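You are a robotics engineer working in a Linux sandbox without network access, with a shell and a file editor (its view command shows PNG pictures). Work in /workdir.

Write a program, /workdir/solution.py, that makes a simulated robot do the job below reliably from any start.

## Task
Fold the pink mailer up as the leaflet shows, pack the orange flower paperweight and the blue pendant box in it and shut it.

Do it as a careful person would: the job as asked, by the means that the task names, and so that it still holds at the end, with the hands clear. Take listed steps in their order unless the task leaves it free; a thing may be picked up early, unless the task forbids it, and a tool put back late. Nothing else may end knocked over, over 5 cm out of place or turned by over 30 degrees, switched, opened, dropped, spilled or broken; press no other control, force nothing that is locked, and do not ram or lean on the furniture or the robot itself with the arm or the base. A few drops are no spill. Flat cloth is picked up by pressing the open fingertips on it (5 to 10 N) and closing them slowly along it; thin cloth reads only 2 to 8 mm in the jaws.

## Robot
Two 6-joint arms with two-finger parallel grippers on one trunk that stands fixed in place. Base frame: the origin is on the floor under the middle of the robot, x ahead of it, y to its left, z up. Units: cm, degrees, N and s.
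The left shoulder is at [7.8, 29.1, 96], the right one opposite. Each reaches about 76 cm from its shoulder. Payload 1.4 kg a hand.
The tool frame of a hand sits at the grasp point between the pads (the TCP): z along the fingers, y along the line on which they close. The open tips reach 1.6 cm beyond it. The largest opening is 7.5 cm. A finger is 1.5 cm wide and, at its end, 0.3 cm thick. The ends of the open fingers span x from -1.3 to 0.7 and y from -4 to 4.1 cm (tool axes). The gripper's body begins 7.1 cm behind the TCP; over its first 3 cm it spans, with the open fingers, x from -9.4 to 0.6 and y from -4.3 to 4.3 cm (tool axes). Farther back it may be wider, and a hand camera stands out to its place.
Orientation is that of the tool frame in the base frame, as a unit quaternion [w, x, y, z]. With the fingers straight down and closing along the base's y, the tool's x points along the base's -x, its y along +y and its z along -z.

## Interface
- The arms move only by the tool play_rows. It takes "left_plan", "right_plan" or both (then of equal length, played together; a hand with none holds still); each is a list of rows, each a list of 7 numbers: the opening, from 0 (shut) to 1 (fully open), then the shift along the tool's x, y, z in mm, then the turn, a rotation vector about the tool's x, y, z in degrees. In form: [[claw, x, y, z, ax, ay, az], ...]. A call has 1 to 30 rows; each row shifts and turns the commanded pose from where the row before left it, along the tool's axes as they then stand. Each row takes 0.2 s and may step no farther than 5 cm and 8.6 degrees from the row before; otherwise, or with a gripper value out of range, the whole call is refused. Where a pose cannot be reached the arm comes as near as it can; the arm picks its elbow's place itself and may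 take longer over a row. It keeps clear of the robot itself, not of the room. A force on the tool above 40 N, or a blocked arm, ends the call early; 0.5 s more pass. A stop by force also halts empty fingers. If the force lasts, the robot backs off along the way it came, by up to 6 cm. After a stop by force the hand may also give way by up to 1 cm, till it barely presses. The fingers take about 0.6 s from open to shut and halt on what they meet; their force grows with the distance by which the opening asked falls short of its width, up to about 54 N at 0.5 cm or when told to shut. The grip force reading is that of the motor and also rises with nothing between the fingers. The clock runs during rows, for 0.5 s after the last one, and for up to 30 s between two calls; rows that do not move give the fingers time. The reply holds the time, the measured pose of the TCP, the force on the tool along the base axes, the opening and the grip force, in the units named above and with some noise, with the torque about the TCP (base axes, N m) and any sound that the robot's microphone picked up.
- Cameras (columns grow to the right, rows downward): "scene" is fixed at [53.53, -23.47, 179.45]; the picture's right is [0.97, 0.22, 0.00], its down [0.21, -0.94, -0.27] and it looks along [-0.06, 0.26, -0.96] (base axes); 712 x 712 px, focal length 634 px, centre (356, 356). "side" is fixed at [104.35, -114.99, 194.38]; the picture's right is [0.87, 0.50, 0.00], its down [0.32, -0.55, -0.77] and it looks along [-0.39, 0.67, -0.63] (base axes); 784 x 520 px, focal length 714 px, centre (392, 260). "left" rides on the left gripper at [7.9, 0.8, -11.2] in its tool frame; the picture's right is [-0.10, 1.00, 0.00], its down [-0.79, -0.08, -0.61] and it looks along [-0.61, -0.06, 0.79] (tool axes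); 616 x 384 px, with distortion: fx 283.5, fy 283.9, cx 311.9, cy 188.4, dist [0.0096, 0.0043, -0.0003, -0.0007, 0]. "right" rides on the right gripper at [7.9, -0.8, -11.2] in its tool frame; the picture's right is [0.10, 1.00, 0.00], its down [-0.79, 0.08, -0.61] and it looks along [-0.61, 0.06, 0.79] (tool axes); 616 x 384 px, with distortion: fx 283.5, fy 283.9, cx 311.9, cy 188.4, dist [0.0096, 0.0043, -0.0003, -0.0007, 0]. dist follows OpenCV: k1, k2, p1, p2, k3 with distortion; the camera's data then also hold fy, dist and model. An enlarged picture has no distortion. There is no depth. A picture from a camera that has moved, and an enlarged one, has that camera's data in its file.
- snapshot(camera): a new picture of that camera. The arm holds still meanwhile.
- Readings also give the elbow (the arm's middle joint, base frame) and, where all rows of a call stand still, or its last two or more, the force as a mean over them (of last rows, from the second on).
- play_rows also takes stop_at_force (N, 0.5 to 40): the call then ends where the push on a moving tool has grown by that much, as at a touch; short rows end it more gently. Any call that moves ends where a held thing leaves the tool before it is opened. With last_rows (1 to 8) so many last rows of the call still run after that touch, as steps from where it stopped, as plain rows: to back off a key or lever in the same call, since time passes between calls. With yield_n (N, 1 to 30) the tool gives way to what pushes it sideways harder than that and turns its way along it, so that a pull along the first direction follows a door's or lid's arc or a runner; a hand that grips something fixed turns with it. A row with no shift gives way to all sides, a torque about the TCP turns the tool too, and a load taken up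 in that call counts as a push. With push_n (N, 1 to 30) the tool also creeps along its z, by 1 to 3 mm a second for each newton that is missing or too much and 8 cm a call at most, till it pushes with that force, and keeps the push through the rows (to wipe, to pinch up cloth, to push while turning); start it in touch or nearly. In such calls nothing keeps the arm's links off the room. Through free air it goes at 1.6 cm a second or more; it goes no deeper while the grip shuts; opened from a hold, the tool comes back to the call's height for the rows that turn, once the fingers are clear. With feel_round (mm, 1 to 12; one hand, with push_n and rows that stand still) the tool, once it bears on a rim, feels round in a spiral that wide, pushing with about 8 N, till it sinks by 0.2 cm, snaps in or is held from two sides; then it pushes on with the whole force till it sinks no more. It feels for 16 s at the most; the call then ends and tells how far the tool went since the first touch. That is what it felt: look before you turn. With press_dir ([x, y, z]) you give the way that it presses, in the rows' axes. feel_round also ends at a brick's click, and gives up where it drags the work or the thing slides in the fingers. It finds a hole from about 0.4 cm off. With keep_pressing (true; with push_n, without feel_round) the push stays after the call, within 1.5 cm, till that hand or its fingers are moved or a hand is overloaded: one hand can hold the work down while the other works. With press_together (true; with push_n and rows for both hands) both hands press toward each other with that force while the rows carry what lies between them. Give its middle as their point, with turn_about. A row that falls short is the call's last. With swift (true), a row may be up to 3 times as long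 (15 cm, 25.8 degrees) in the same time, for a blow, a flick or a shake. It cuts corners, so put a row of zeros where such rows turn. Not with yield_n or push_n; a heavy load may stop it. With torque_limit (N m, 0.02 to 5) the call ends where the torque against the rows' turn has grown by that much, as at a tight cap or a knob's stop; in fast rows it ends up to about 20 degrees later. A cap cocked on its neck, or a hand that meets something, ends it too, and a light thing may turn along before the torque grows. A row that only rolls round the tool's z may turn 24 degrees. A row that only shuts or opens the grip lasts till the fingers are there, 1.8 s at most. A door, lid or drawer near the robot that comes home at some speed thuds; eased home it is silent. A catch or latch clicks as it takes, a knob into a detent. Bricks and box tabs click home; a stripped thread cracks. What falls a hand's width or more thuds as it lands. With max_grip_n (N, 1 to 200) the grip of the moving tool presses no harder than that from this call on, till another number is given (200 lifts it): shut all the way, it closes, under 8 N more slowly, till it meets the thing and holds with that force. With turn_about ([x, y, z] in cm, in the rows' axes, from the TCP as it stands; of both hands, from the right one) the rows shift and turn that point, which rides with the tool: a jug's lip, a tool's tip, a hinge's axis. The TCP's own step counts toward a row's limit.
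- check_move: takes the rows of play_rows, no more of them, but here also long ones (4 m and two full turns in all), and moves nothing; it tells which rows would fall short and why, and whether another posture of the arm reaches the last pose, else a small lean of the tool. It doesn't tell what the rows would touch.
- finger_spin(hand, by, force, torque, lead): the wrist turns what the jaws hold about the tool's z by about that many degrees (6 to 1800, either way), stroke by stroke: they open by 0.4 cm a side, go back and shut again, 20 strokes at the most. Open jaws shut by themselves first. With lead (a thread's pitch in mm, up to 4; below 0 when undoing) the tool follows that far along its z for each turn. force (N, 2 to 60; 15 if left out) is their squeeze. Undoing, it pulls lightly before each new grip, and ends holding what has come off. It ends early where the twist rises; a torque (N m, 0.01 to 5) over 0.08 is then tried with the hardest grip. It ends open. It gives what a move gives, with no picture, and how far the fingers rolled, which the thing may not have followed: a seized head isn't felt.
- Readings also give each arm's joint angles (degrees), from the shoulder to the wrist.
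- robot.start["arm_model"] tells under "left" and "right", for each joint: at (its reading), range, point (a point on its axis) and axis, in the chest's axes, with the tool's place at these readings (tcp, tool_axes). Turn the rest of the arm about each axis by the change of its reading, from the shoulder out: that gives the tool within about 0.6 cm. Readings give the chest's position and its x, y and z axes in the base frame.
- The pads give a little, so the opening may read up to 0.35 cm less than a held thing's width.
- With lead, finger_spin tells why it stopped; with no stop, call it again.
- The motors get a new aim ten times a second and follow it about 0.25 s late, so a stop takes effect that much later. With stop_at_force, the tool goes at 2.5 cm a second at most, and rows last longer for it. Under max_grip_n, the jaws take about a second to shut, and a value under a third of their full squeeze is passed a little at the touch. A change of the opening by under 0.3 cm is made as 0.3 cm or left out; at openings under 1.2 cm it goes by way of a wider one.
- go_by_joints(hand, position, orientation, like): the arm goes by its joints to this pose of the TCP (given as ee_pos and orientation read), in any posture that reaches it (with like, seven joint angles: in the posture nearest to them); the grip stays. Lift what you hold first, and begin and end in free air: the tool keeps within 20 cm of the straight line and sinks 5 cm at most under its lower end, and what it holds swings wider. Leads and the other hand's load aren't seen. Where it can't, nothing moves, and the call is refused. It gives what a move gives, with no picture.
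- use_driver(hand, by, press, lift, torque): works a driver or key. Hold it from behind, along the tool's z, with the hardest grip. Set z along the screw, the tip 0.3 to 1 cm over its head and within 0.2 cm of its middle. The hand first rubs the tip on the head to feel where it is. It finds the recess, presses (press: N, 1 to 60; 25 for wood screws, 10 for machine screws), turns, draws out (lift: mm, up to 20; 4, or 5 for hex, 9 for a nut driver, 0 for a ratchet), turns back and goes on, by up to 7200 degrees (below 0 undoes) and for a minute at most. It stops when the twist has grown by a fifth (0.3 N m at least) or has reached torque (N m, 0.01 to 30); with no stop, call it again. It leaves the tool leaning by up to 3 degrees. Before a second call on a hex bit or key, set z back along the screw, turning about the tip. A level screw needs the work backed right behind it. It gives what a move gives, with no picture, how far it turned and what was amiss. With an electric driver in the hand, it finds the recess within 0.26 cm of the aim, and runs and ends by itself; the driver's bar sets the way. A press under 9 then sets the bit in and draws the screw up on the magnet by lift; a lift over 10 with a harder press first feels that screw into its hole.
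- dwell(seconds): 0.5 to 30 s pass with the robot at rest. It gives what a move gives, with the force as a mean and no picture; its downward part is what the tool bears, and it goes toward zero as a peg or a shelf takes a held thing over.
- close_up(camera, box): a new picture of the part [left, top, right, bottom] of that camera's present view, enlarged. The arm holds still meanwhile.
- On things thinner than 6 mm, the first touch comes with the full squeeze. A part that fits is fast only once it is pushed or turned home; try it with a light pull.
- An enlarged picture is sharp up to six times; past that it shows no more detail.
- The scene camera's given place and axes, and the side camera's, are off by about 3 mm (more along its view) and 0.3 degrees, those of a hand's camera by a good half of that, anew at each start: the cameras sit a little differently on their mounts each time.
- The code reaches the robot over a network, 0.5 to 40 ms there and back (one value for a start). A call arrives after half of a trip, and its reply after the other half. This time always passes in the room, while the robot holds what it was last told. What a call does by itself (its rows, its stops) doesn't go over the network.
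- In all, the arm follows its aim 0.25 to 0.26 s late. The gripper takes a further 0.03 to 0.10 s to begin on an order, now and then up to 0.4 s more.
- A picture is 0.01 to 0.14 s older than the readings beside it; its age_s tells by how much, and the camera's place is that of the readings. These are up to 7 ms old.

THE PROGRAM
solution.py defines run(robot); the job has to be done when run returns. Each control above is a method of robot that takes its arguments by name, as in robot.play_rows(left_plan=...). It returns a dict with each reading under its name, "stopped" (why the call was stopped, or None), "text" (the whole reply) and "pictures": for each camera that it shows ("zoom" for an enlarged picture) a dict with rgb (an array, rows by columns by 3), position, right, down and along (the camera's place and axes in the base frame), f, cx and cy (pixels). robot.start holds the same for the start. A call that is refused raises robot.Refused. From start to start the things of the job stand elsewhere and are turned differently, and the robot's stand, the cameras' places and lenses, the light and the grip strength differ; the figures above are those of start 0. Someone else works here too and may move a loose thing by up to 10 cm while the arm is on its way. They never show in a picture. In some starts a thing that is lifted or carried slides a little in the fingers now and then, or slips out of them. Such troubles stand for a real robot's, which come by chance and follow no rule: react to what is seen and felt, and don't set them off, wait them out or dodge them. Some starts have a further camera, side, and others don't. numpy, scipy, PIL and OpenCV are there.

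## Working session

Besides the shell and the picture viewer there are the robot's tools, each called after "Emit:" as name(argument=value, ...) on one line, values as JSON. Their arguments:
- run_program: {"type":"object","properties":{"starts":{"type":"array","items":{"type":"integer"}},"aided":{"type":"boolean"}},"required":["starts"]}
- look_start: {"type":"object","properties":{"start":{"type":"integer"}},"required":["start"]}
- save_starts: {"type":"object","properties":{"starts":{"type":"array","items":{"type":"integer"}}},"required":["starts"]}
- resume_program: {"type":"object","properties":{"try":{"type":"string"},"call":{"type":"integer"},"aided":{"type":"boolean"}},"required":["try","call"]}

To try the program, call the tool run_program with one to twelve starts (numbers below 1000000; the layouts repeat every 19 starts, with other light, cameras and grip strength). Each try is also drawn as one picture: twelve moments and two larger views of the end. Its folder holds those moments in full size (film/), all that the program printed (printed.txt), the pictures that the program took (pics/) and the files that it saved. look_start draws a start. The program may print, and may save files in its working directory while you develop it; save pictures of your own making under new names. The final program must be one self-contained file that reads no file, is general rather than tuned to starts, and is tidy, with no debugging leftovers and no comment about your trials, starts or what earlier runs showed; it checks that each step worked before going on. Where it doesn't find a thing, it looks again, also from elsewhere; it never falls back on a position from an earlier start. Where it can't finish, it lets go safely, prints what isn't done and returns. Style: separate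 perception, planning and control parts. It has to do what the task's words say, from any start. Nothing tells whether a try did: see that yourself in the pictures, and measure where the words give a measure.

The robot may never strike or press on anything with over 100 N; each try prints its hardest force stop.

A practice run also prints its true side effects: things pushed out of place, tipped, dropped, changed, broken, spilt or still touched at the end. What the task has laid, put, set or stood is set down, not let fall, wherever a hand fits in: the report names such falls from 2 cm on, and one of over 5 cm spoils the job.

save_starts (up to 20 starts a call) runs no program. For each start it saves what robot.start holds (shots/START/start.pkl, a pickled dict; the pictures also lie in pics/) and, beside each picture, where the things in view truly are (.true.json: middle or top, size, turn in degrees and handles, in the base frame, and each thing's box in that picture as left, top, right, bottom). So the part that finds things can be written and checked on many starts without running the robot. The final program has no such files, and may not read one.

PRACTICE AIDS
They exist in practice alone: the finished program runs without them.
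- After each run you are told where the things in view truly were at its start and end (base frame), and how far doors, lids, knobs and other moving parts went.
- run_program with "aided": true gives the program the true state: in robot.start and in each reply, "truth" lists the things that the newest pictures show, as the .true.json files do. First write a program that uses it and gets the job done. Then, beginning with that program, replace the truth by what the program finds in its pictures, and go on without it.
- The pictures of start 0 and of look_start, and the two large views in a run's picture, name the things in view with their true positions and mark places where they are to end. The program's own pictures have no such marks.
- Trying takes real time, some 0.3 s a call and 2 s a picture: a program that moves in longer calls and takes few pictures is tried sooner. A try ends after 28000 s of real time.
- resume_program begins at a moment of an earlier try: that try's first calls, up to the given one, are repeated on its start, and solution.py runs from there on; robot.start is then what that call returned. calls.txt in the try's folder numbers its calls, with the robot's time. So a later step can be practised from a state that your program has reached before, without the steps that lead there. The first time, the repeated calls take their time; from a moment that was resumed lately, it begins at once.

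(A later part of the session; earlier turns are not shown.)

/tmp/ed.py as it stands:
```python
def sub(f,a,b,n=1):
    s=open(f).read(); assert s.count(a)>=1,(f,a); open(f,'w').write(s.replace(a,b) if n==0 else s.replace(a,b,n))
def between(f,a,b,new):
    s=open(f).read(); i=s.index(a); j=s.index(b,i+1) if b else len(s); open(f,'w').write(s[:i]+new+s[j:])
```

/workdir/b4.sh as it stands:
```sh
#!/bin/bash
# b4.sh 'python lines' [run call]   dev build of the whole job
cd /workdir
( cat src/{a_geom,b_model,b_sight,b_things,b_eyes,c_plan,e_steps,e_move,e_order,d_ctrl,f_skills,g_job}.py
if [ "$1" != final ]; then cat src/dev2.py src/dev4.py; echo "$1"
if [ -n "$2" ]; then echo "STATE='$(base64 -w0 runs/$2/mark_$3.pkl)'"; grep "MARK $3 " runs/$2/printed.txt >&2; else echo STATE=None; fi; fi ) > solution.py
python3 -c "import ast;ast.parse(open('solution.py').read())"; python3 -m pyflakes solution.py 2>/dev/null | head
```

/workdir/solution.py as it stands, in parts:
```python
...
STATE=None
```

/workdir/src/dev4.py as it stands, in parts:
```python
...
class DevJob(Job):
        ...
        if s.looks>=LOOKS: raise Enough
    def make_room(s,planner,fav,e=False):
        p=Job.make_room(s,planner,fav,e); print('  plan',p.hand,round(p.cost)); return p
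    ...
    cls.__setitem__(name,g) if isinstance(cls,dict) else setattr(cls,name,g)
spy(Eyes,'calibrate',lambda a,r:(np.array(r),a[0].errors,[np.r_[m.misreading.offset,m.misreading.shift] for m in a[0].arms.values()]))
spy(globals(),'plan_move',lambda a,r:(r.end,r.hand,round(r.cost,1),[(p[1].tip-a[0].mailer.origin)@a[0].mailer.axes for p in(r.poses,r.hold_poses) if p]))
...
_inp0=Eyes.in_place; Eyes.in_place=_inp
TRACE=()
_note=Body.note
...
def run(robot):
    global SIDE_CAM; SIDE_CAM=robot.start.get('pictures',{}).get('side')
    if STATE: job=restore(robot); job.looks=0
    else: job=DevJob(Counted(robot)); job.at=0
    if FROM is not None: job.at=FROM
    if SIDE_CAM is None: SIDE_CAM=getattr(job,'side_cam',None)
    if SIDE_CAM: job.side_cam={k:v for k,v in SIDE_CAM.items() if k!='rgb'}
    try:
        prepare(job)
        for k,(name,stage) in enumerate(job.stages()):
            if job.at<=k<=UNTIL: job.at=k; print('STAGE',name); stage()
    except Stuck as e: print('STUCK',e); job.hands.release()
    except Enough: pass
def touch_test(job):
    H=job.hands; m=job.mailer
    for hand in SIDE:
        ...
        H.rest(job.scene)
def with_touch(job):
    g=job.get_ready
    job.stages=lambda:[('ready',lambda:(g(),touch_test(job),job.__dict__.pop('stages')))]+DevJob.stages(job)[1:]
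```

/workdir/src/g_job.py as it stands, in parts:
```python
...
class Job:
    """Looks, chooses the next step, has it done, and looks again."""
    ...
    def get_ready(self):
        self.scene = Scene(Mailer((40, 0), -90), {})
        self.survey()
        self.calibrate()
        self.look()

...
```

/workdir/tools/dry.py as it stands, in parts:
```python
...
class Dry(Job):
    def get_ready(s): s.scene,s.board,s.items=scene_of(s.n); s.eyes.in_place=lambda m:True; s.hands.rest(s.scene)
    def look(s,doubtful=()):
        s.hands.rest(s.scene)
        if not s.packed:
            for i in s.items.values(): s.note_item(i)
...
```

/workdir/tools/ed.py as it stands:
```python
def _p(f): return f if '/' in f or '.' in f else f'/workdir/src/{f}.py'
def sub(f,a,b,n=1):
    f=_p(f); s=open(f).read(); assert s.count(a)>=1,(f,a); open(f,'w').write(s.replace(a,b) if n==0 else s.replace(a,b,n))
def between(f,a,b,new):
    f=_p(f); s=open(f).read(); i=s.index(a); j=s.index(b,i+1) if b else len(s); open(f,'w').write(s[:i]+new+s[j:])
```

Emit:
run_program(starts=[9,7,2,3], aided=true)

```text
start 9: the program crashed; ended at 88 s after 56 calls; force stops 0; side effects: none; picture: runs/085_start9/film.png
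truly, at the start (base frame, cm): pink mailer middle [41.8, 21.4, 74.1], turned -86.0 degrees; orange flower paperweight middle [52.8, -17.4, 76.2], turned -56.0 degrees; pink mailer inside top [42.2, 21.4, 74.3], turned -86.0 degrees; blue pendant box middle [61.5, -11.5, 76.1], turned -51.0 degrees; pink mailer front wall middle [34.1, 20.8, 74.1], turned to 0.0 degrees (shut 90.0, open 0.0); pink mailer left front ear middle [33.4, 31.5, 74.1], turned to -0.0 degrees (shut 90.0, open 0.0); pink mailer right front ear middle [35.0, 10.1, 74.1], turned to -0.0 degrees (shut 90.0, open 0.0); pink mailer left outer wall middle [41.0, 32.8, 74.1], turned to -0.0 degrees (shut 90.0, open 0.0); pink mailer right outer wall middle [42.7, 9.9, 74.1], turned to -0.0 degrees (shut 90.0, open 0.0); pink mailer left wall top middle [40.8, 35.8, 74.1], turned to -0.0 degrees (shut 90.0, open 0.0); pink mailer back wall middle [49.6, 21.9, 74.1], turned to -0.0 degrees (shut 90.0, open 0.0); pink mailer left inner wall middle [40.6, 38.7, 74.1], turned to -0.0 degrees (shut 90.0, open 0.0); pink mailer right wall top middle [42.9, 6.9, 74.1], turned to -0.0 degrees (shut 90.0, open 0.0); pink mailer left back ear middle [48.7, 32.6, 74.1], turned to 0.0 degrees (shut 90.0, open 0.0); pink mailer right back ear middle [50.3, 11.2, 74.1], turned to 0.0 degrees (shut 90.0, open 0.0); pink mailer right inner wall middle [43.1, 4.0, 74.1], turned to -0.0 degrees (shut 90.0, open 0.0)
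truly, at the end (base frame, cm): pink mailer middle [41.8, 21.4, 74.1], turned -86.0 degrees; orange flower paperweight middle [52.8, -17.4, 76.2], turned -56.0 degrees; pink mailer inside top [42.2, 21.4, 74.3], turned -86.0 degrees; blue pendant box middle [61.5, -11.5, 76.1], turned -51.0 degrees; pink mailer left front ear middle [33.4, 31.5, 74.1], turned to -0.0 degrees (shut 90.0, open 0.0); pink mailer left outer wall middle [41.0, 32.8, 74.1], turned to -0.0 degrees (shut 90.0, open 0.0); pink mailer left wall top middle [40.8, 35.8, 74.1], turned to -0.0 degrees (shut 90.0, open 0.0); pink mailer front wall middle [34.1, 20.8, 74.1], turned to 0.0 degrees (shut 90.0, open 0.0); pink mailer left inner wall middle [40.6, 38.7, 74.1], turned to -0.0 degrees (shut 90.0, open 0.0); pink mailer left back ear middle [48.7, 32.6, 74.1], turned to 0.0 degrees (shut 90.0, open 0.0); pink mailer back wall middle [49.6, 21.9, 74.1], turned to -0.0 degrees (shut 90.0, open 0.0); pink mailer right front ear middle [35.0, 10.1, 74.1], turned to -0.0 degrees (shut 90.0, open 0.0); pink mailer right outer wall middle [42.7, 9.9, 74.1], turned to -0.0 degrees (shut 90.0, open 0.0); pink mailer left lid wing middle [56.6, 32.1, 74.1], turned to 0.0 degrees (shut 90.0, open 0.0); pink mailer right wall top middle [42.9, 6.9, 74.1], turned to -0.0 degrees (shut 90.0, open 0.0); pink mailer lid middle [57.3, 22.5, 74.1], turned to -0.0 degrees (shut 90.0, open 0.0)
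truly, parts that move: pink mailer front wall turns from 90 (shut) to 0 (open) degrees: 0 at the start, 0 to 0 on the way, 0 at the end; pink mailer left front ear turns from 90 (shut) to 0 (open) degrees: -0 at the start, -0 to -0 on the way, -0 at the end; pink mailer right front ear turns from 90 (shut) to 0 (open) degrees: -0 at the start, -0 to -0 on the way, -0 at the end; pink mailer left outer wall turns from 90 (shut) to 0 (open) degrees: -0 at the start, -0 to -0 on the way, -0 at the end; pink mailer right outer wall turns from 90 (shut) to 0 (open) degrees: -0 at the start, -0 to -0 on the way, -0 at the end; pink mailer left wall top turns from 90 (shut) to 0 (open) degrees: -0 at the start, -0 to -0 on the way, -0 at the end; pink mailer back wall turns from 90 (shut) to 0 (open) degrees: -0 at the start, -0 to -0 on the way, -0 at the end; pink mailer left inner wall turns from 90 (shut) to 0 (open) degrees: -0 at the start, -0 to -0 on the way, -0 at the end
STAGE ready
   in_place [-0. -0.  0.] 0.83 570
   calibrate (array([0.88, 0.7 , 0.81, 0.74, 0.65, 0.76, 0.68, 0.68, 0.75, 0.74, 0.77, 0.71, 0.73, 0.67, 0.65]), {'scene': array([-0.24, -0.1 ,  0.43, -0.02, -0.09,  0.01]), 'left': array([-0.02,  0.12,  0.11,  0.06,  0.08,  0.04]), 'right': array([ 0.03, -0.02,  0.1 , -0.01, -0.09,  0.15])}, [array([ 0.32,  0.2 ,  0.05,  1.11,  0.46, -3.91,  0.32, -0.29,  0.06]), array([ 0.42, -0.13,  0.02,  1.47,  2.06, -0.03,  0.23,  0.3 , -0.11])]) cpu 13.4
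LOOK [ 41.47  21.32 -85.65] FW=2 RFE=-1 RLW=-1 LFE=-2 cpu 1.5
TRUE [ 41.8  21.4 -86. ]  | err [-0.33 -0.08  0.35] 
Traceback (most recent call last):
  File "solution.py", line 2597, in run
    if job.at<=k<=UNTIL: job.at=k; print('STAGE',name); stage()
                                                        ~~~~~^^
  File "solution.py", line 2613, in <lambda>
    job.stages=lambda:[('ready',lambda:(g(),touch_test(job),job.__dict__.pop('stages')))]+DevJob.stages(job)[1:]
                                        ~^^
  File "solution.py", line 2361, in get_ready
    self.look()
    ~~~~~~~~~^^
  File "solution.py", line 2540, in look
    mark(s,'')
    ~~~~^^^^^^
  File "solution.py", line 2531, in mark
    open(f'mark_{r.n}.pkl','wb').write(zlib.compress(pickle.dumps((r.n,r.T,_dump(job))))); print('MARK',r.n,name,'stage',job.at,'t',r.t,'real %.0f'%(_time.time()-T0))
                                                                           ~~~~~^^^^^
  File "solution.py", line 2510, in _dump
    f=io.BytesIO(); P(f).dump(o); return f.getvalue()
                    ~~~~~~~~~^^^
AttributeError: Can't get local object 'with_touch.<locals>.<lambda>'

start 7: the program crashed; ended at 85 s after 55 calls; force stops 0; side effects: none; picture: runs/085_start7/film.png
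truly, at the start (base frame, cm): pink mailer middle [48.6, 22.3, 74.2], turned -105.0 degrees; orange flower paperweight middle [45.6, -13.9, 76.2], turned -130.0 degrees; pink mailer inside top [49.0, 22.2, 74.3], turned -105.0 degrees; blue pendant box middle [53.6, -20.6, 76.1], turned -125.0 degrees; pink mailer left front ear middle [43.9, 34.6, 74.1], turned to 0.0 degrees (shut 90.0, open 0.0); pink mailer front wall middle [41.1, 24.3, 74.2], turned to 0.0 degrees (shut 90.0, open 0.0); pink mailer left inner wall middle [53.1, 39.1, 74.2], turned to 0.0 degrees (shut 90.0, open 0.0); pink mailer left wall top middle [52.3, 36.3, 74.2], turned to 0.0 degrees (shut 90.0, open 0.0); pink mailer left outer wall middle [51.6, 33.4, 74.2], turned to 0.0 degrees (shut 90.0, open 0.0); purple gift board middle [50.2, -17.8, 74.5], turned -130.0 degrees
truly, at the end (base frame, cm): pink mailer middle [48.6, 22.3, 74.2], turned -105.0 degrees; orange flower paperweight middle [45.6, -13.9, 76.2], turned -130.0 degrees; pink mailer inside top [49.0, 22.2, 74.3], turned -105.0 degrees; blue pendant box middle [53.6, -20.6, 76.1], turned -125.0 degrees; pink mailer front wall middle [41.1, 24.3, 74.2], turned to 0.0 degrees (shut 90.0, open 0.0); pink mailer left front ear middle [43.9, 34.6, 74.1], turned to 0.0 degrees (shut 90.0, open 0.0); pink mailer right front ear middle [38.5, 13.9, 74.2], turned to -0.0 degrees (shut 90.0, open 0.0); pink mailer left outer wall middle [51.6, 33.4, 74.2], turned to 0.0 degrees (shut 90.0, open 0.0); pink mailer left wall top middle [52.3, 36.3, 74.2], turned to 0.0 degrees (shut 90.0, open 0.0); pink mailer left inner wall middle [53.1, 39.1, 74.2], turned to 0.0 degrees (shut 90.0, open 0.0); purple gift board middle [50.2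, -17.8, 74.5], turned -130.0 degrees; pink mailer right outer wall middle [45.7, 11.2, 74.2], turned to -0.0 degrees (shut 90.0, open 0.0); pink mailer right wall top middle [44.9, 8.3, 74.2], turned to -0.0 degrees (shut 90.0, open 0.0); pink mailer left back ear middle [58.8, 30.7, 74.2], turned to 0.0 degrees (shut 90.0, open 0.0); pink mailer back wall middle [56.2, 20.3, 74.2], turned to 0.0 degrees (shut 90.0, open 0.0); pink mailer right inner wall middle [44.1, 5.5, 74.2], turned to -0.0 degrees (shut 90.0, open 0.0)
truly, parts that move: pink mailer left front ear turns from 90 (shut) to 0 (open) degrees: 0 at the start, 0 to 0 on the way, 0 at the end; pink mailer front wall turns from 90 (shut) to 0 (open) degrees: 0 at the start, 0 to 0 on the way, 0 at the end; pink mailer left inner wall turns from 90 (shut) to 0 (open) degrees: 0 at the start, 0 to 0 on the way, 0 at the end; pink mailer left wall top turns from 90 (shut) to 0 (open) degrees: 0 at the start, 0 to 0 on the way, 0 at the end; pink mailer left outer wall turns from 90 (shut) to 0 (open) degrees: 0 at the start, 0 to 0 on the way, 0 at the end; pink mailer right front ear turns from 90 (shut) to 0 (open) degrees: -0 at the start, -0 to -0 on the way, -0 at the end; pink mailer right outer wall turns from 90 (shut) to 0 (open) degrees: -0 at the start, -0 to -0 on the way, -0 at the end; pink mailer right wall top turns from 90 (shut) to 0 (open) degrees: -0 at the start, -0 to -0 on the way, -0 at the end
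STAGE ready
   in_place [0. 0. 0.] 0.84 566
   calibrate (array([0.88, 0.72, 0.74, 0.76, 0.74, 0.69, 0.69, 0.69, 0.69, 0.7 , 0.76, 0.78, 0.8 , 0.67, 0.75]), {'scene': array([-0.14, -0.  ,  0.46, -0.03, -0.17,  0.01]), 'left': array([ 0.02, -0.04, -0.12, -0.03, -0.04, -0.1 ]), 'right': array([ 0.07, -0.1 ,  0.26,  0.12, -0.05,  0.08])}, [array([-0.22, -0.06,  0.16,  0.68, -0.64, -2.67,  0.17,  0.02,  0.08]), array([-0.33,  0.55, -0.76,  0.87, -0.77,  1.31,  0.08, -0.15, -0.17])]) cpu 13.5
LOOK [  48.41   22.45 -104.67] FW=-1 RLW=-2 LBE=1 LOW=1 cpu 1.4
TRUE [  48.6   22.3 -105. ]  | err [-0.19  0.15  0.33] 
Traceback (most recent call last):
  File "solution.py", line 2597, in run
    if job.at<=k<=UNTIL: job.at=k; print('STAGE',name); stage()
                                                        ~~~~~^^
  File "solution.py", line 2613, in <lambda>
    job.stages=lambda:[('ready',lambda:(g(),touch_test(job),job.__dict__.pop('stages')))]+DevJob.stages(job)[1:]
                                        ~^^
  File "solution.py", line 2361, in get_ready
    self.look()
    ~~~~~~~~~^^
  File "solution.py", line 2540, in look
    mark(s,'')
    ~~~~^^^^^^
  File "solution.py", line 2531, in mark
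    open(f'mark_{r.n}.pkl','wb').write(zlib.compress(pickle.dumps((r.n,r.T,_dump(job))))); print('MARK',r.n,name,'stage',job.at,'t',r.t,'real %.0f'%(_time.time()-T0))
                                                                           ~~~~~^^^^^
  File "solution.py", line 2510, in _dump
    f=io.BytesIO(); P(f).dump(o); return f.getvalue()
                    ~~~~~~~~~^^^
AttributeError: Can't get local object 'with_touch.<locals>.<lambda>'

start 2: the program crashed; ended at 87 s after 54 calls; force stops 0; side effects: none; picture: runs/085_start2/film.png
truly, at the start (base frame, cm): pink mailer middle [32.1, 16.1, 74.1], turned -15.0 degrees; orange flower paperweight middle [55.0, -10.1, 76.2], turned -26.0 degrees; pink mailer inside top [32.2, 16.5, 74.3], turned -15.0 degrees; blue pendant box middle [59.6, -0.7, 76.1], turned -21.0 degrees; pink mailer back wall middle [34.1, 23.7, 74.1], turned to -0.0 degrees (shut 90.0, open 0.0); pink mailer right back ear middle [44.4, 20.8, 74.1], turned to 0.0 degrees (shut 90.0, open 0.0); pink mailer right outer wall middle [43.2, 13.2, 74.1], turned to -0.0 degrees (shut 90.0, open 0.0); pink mailer front wall middle [30.1, 8.6, 74.1], turned to 0.0 degrees (shut 90.0, open 0.0); pink mailer lid middle [36.1, 31.0, 74.1], turned to -0.0 degrees (shut 90.0, open 0.0); pink mailer left back ear middle [23.7, 26.3, 74.1], turned to 0.0 degrees (shut 90.0, open 0.0); pink mailer right wall top middle [46.1, 12.4, 74.1], turned to -0.0 degrees (shut 90.0, open 0.0); pink mailer left outer wall middle [21.0, 19.0, 74.1], turned to -0.0 degrees (shut 90.0, open 0.0); pink mailer right lid wing middle [45.4, 28.7, 74.1], turned to 0.0 degrees (shut 90.0, open 0.0); pink mailer right front ear middle [40.5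, 6.0, 74.1], turned to -0.0 degrees (shut 90.0, open 0.0); pink mailer right inner wall middle [48.9, 11.7, 74.1], turned to -0.0 degrees (shut 90.0, open 0.0); pink mailer left lid wing middle [26.8, 33.6, 74.1], turned to 0.0 degrees (shut 90.0, open 0.0)
truly, at the end (base frame, cm): pink mailer middle [32.1, 16.1, 74.1], turned -15.0 degrees; orange flower paperweight middle [55.0, -10.1, 76.2], turned -26.0 degrees; pink mailer inside top [32.2, 16.5, 74.3], turned -15.0 degrees; blue pendant box middle [59.6, -0.7, 76.1], turned -21.0 degrees; pink mailer left lid wing middle [26.8, 33.6, 74.1], turned to 0.0 degrees (shut 90.0, open 0.0); pink mailer lid middle [36.1, 31.0, 74.1], turned to -0.0 degrees (shut 90.0, open 0.0); pink mailer left back ear middle [23.7, 26.3, 74.1], turned to 0.0 degrees (shut 90.0, open 0.0); pink mailer tuck flap middle [37.9, 38.1, 74.1], turned to -0.0 degrees (shut 90.0, open 0.0); pink mailer back wall middle [34.1, 23.7, 74.1], turned to -0.0 degrees (shut 90.0, open 0.0); pink mailer right lid wing middle [45.4, 28.7, 74.1], turned to 0.0 degrees (shut 90.0, open 0.0); pink mailer left outer wall middle [21.0, 19.0, 74.1], turned to -0.0 degrees (shut 90.0, open 0.0); pink mailer left wall top middle [18.1, 19.8, 74.1], turned to -0.0 degrees (shut 90.0, open 0.0); pink mailer right back ear middle [44.4, 20.8, 74.1], turned to 0.0 degrees (shut 90.0, open 0.0); pink mailer left inner wall middle [15.3, 20.6, 74.1], turned to -0.0 degrees (shut 90.0, open 0.0); pink mailer left front ear middle [19.8, 11.4, 74.1], turned to -0.0 degrees (shut 90.0, open 0.0); pink mailer right outer wall middle [43.2, 13.2, 74.1], turned to -0.0 degrees (shut 90.0, open 0.0)
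truly, parts that move: pink mailer back wall turns from 90 (shut) to 0 (open) degrees: -0 at the start, -0 to -0 on the way, -0 at the end; pink mailer right back ear turns from 90 (shut) to 0 (open) degrees: 0 at the start, 0 to 0 on the way, 0 at the end; pink mailer right outer wall turns from 90 (shut) to 0 (open) degrees: -0 at the start, -0 to -0 on the way, -0 at the end; pink mailer front wall turns from 90 (shut) to 0 (open) degrees: 0 at the start, 0 to 0 on the way, 0 at the end; pink mailer lid turns from 90 (shut) to 0 (open) degrees: -0 at the start, -0 to -0 on the way, -0 at the end; pink mailer left back ear turns from 90 (shut) to 0 (open) degrees: 0 at the start, 0 to 0 on the way, 0 at the end; pink mailer right wall top turns from 90 (shut) to 0 (open) degrees: -0 at the start, -0 to -0 on the way, -0 at the end; pink mailer left outer wall turns from 90 (shut) to 0 (open) degrees: -0 at the start, -0 to -0 on the way, -0 at the end
STAGE ready
   in_place [ 0. -0.  0.] 0.68 474
   calibrate (array([0.83, 0.77, 0.59, 0.79, 0.62, 0.86, 0.71, 0.71, 0.76, 0.78, 0.69, 0.79, 0.67, 0.78, 0.8 ]), {'scene': array([-0.01,  0.22,  0.75, -0.36, -0.03,  0.16]), 'left': array([ 0.1 ,  0.08,  0.29, -0.06,  0.1 ,  0.02]), 'right': array([ 0.09,  0.03,  0.03, -0.04, -0.07,  0.01])}, [array([-0.26, -0.04,  0.33, -0.54, -0.17,  0.44,  0.06,  0.18,  0.15]), array([ 0.2 ,  0.35, -0.31, -0.32,  0.05,  0.19,  0.08,  0.03,  0.11])]) cpu 13.4
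LOOK [ 32.22  16.26 -14.6 ] BW=1 TF=-1 LFE=1 LBE=3 LOW=1 LLW=-1 cpu 2.8
TRUE [ 32.1  16.1 -15. ]  | err [0.12 0.16 0.4 ] LBE=3
Traceback (most recent call last):
  File "solution.py", line 2597, in run
    if job.at<=k<=UNTIL: job.at=k; print('STAGE',name); stage()
                                                        ~~~~~^^
  File "solution.py", line 2613, in <lambda>
    job.stages=lambda:[('ready',lambda:(g(),touch_test(job),job.__dict__.pop('stages')))]+DevJob.stages(job)[1:]
                                        ~^^
  File "solution.py", line 2361, in get_ready
    self.look()
    ~~~~~~~~~^^
  File "solution.py", line 2540, in look
    mark(s,'')
    ~~~~^^^^^^
  File "solution.py", line 2531, in mark
    open(f'mark_{r.n}.pkl','wb').write(zlib.compress(pickle.dumps((r.n,r.T,_dump(job))))); print('MARK',r.n,name,'stage',job.at,'t',r.t,'real %.0f'%(_time.time()-T0))
                                                                           ~~~~~^^^^^
  File "solution.py", line 2510, in _dump
    f=io.BytesIO(); P(f).dump(o); return f.getvalue()
                    ~~~~~~~~~^^^
AttributeError: Can't get local object 'with_touch.<locals>.<lambda>'

start 3: the program crashed; ended at 87 s after 55 calls; force stops 0; side effects: none; picture: runs/085_start3/film.png
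truly, at the start (base frame, cm): pink mailer middle [41.2, 17.9, 74.1], turned -63.0 degrees; orange flower paperweight middle [43.4, -19.4, 76.2], turned -81.0 degrees; pink mailer inside top [41.6, 18.1, 74.3], turned -63.0 degrees; blue pendant box middle [53.8, -17.8, 76.1], turned -76.0 degrees; pink mailer front wall middle [34.3, 14.3, 74.1], turned to 0.0 degrees (shut 90.0, open 0.0); pink mailer left outer wall middle [35.9, 28.1, 74.1], turned to -0.0 degrees (shut 90.0, open 0.0); pink mailer left front ear middle [29.5, 23.9, 74.1], turned to -0.0 degrees (shut 90.0, open 0.0); pink mailer back wall middle [48.2, 21.5, 74.1], turned to -0.0 degrees (shut 90.0, open 0.0); pink mailer left wall top middle [34.6, 30.8, 74.1], turned to -0.0 degrees (shut 90.0, open 0.0); pink mailer left back ear middle [43.1, 30.9, 74.1], turned to 0.0 degrees (shut 90.0, open 0.0); pink mailer left inner wall middle [33.2, 33.3, 74.1], turned to -0.0 degrees (shut 90.0, open 0.0); pink mailer right outer wall middle [46.5, 7.7, 74.1], turned to -0.0 degrees (shut 90.0, open 0.0); pink mailer right front ear middle [39.3, 4.8, 74.1], turned to -0.0 degrees (shut 90.0, open 0.0); pink mailer right back ear middle [52.9, 11.9, 74.1], turned to 0.0 degrees (shut 90.0, open 0.0); pink mailer lid middle [54.9, 25.0, 74.1], turned to -0.0 degrees (shut 90.0, open 0.0); pink mailer left lid wing middle [50.6, 33.5, 74.1], turned to 0.0 degrees (shut 90.0, open 0.0)
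truly, at the end (base frame, cm): pink mailer middle [41.2, 17.9, 74.1], turned -63.0 degrees; orange flower paperweight middle [43.4, -19.4, 76.2], turned -81.0 degrees; pink mailer inside top [41.6, 18.1, 74.3], turned -63.0 degrees; blue pendant box middle [53.8, -17.8, 76.1], turned -76.0 degrees; pink mailer left inner wall middle [33.2, 33.3, 74.1], turned to -0.0 degrees (shut 90.0, open 0.0); pink mailer left wall top middle [34.6, 30.8, 74.1], turned to -0.0 degrees (shut 90.0, open 0.0); pink mailer left outer wall middle [35.9, 28.1, 74.1], turned to -0.0 degrees (shut 90.0, open 0.0); pink mailer left front ear middle [29.5, 23.9, 74.1], turned to -0.0 degrees (shut 90.0, open 0.0); pink mailer left back ear middle [43.1, 30.9, 74.1], turned to 0.0 degrees (shut 90.0, open 0.0); pink mailer front wall middle [34.3, 14.3, 74.1], turned to 0.0 degrees (shut 90.0, open 0.0); pink mailer left lid wing middle [50.6, 33.5, 74.1], turned to 0.0 degrees (shut 90.0, open 0.0); pink mailer back wall middle [48.2, 21.5, 74.1], turned to -0.0 degrees (shut 90.0, open 0.0); purple gift board middle [49.3, -18.5, 74.5], turned -81.0 degrees; pink mailer lid middle [54.9, 25.0, 74.1], turned to -0.0 degrees (shut 90.0, open 0.0); pink mailer right front ear middle [39.3, 4.8, 74.1], turned to -0.0 degrees (shut 90.0, open 0.0); pink mailer right outer wall middle [46.5, 7.7, 74.1], turned to -0.0 degrees (shut 90.0, open 0.0)
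truly, parts that move: pink mailer front wall turns from 90 (shut) to 0 (open) degrees: 0 at the start, 0 to 0 on the way, 0 at the end; pink mailer left outer wall turns from 90 (shut) to 0 (open) degrees: -0 at the start, -0 to -0 on the way, -0 at the end; pink mailer left front ear turns from 90 (shut) to 0 (open) degrees: -0 at the start, -0 to -0 on the way, -0 at the end; pink mailer back wall turns from 90 (shut) to 0 (open) degrees: -0 at the start, -0 to -0 on the way, -0 at the end; pink mailer left wall top turns from 90 (shut) to 0 (open) degrees: -0 at the start, -0 to -0 on the way, -0 at the end; pink mailer left back ear turns from 90 (shut) to 0 (open) degrees: 0 at the start, 0 to 0 on the way, 0 at the end; pink mailer left inner wall turns from 90 (shut) to 0 (open) degrees: -0 at the start, -0 to -0 on the way, -0 at the end; pink mailer right outer wall turns from 90 (shut) to 0 (open) degrees: -0 at the start, -0 to -0 on the way, -0 at the end
STAGE ready
   in_place [-0.  0. -0.] 0.67 520
   calibrate (array([0.84, 0.78, 0.71, 0.73, 0.79, 0.7 , 0.54, 0.72, 0.73, 0.77, 0.73, 0.81, 0.74, 0.7 , 0.69]), {'scene': array([ 0.05,  0.2 ,  0.97, -0.18, -0.09, -0.11]), 'left': array([-0.06,  0.17,  0.16,  0.14, -0.01, -0.08]), 'right': array([ 0.03,  0.09, -0.23, -0.14,  0.17,  0.08])}, [array([-0.21, -0.42,  0.42,  0.43, -0.63,  2.26,  0.46,  0.17, -0.05]), array([-0.03,  0.04, -0.1 , -0.59,  0.64,  0.62, -0.24, -0.11, -0.11])]) cpu 13.4
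LOOK [ 41.22  17.87 -62.67] LFE=1 cpu 1.6
TRUE [ 41.2  17.9 -63. ]  | err [ 0.02 -0.03  0.33] 
Traceback (most recent call last):
  File "solution.py", line 2597, in run
    if job.at<=k<=UNTIL: job.at=k; print('STAGE',name); stage()
                                                        ~~~~~^^
  File "solution.py", line 2613, in <lambda>
    job.stages=lambda:[('ready',lambda:(g(),touch_test(job),job.__dict__.pop('stages')))]+DevJob.stages(job)[1:]
                                        ~^^
  File "solution.py", line 2361, in get_ready
    self.look()
    ~~~~~~~~~^^
  File "solution.py", line 2540, in look
    mark(s,'')
    ~~~~^^^^^^
  File "solution.py", line 2531, in mark
    open(f'mark_{r.n}.pkl','wb').write(zlib.compress(pickle.dumps((r.n,r.T,_dump(job))))); print('MARK',r.n,name,'stage',job.at,'t',r.t,'real %.0f'%(_time.time()-T0))
                                                                           ~~~~~^^^^^
  File "solution.py", line 2510, in _dump
    f=io.BytesIO(); P(f).dump(o); return f.getvalue()
                    ~~~~~~~~~^^^
AttributeError: Can't get local object 'with_touch.<locals>.<lambda>'
```

```bash
cd /workdir && python3 - <<'EOF'
import sys; sys.path.insert(0,'tools')
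from ed import *
between('dev4',"def with_touch(job):",None,"")
sub('dev4',"    def make_room(s,","""    def get_ready(s):
        Job.get_ready(s)
        if TOUCH: touch_test(s)
    def make_room(s,""")
sub('dev4',"TRACE=()","TRACE=(); TOUCH=False")
sub('dev4',"""(np.array(r),a[0].errors,[np.r_[m.misreading.offset,m.misreading.shift] for m in a[0].arms.values()])""","np.round(np.median(r),2)")
sub('dev4',"""    except Enough: pass""","""    except Enough: pass
    if not STATE and QUIET: print('\\n'*40)""")
sub('dev4',"TRACE=();","QUIET=True; TRACE=();")
EOF
./b4.sh 'TOUCH=True;LOOKS=2' && timeout 400 python3 tools/off2.py 9 2>&1 | grep -v '^$' | tail -12 | cut -c1-220; ./b4.sh 'TOUCH=True'
```

```text
MARK 56  stage 0 t 0.0 real 21
TOUCH left 0.0 [-1.98 -2.82] [-2.5   0.27]
TOUCH left 32.0 [-2.1  -3.03] [-3.23  0.81]
TOUCH right 40.0 [-4.6  -7.81] [-3.32 -4.91]
STAGE free the blank
STAGE fold up the front wall
STEP raise the edge of the front wall call 79
  plan left 15
   in_place [-0.    0.01 -0.01] 0.77 493
LOOK [ 41.58  21.44 -85.54] ROW=-1 RIW=1 LFE=1 cpu 5.6
MARK 95  stage 2 t 0.0 real 28
cpu 28.2
```

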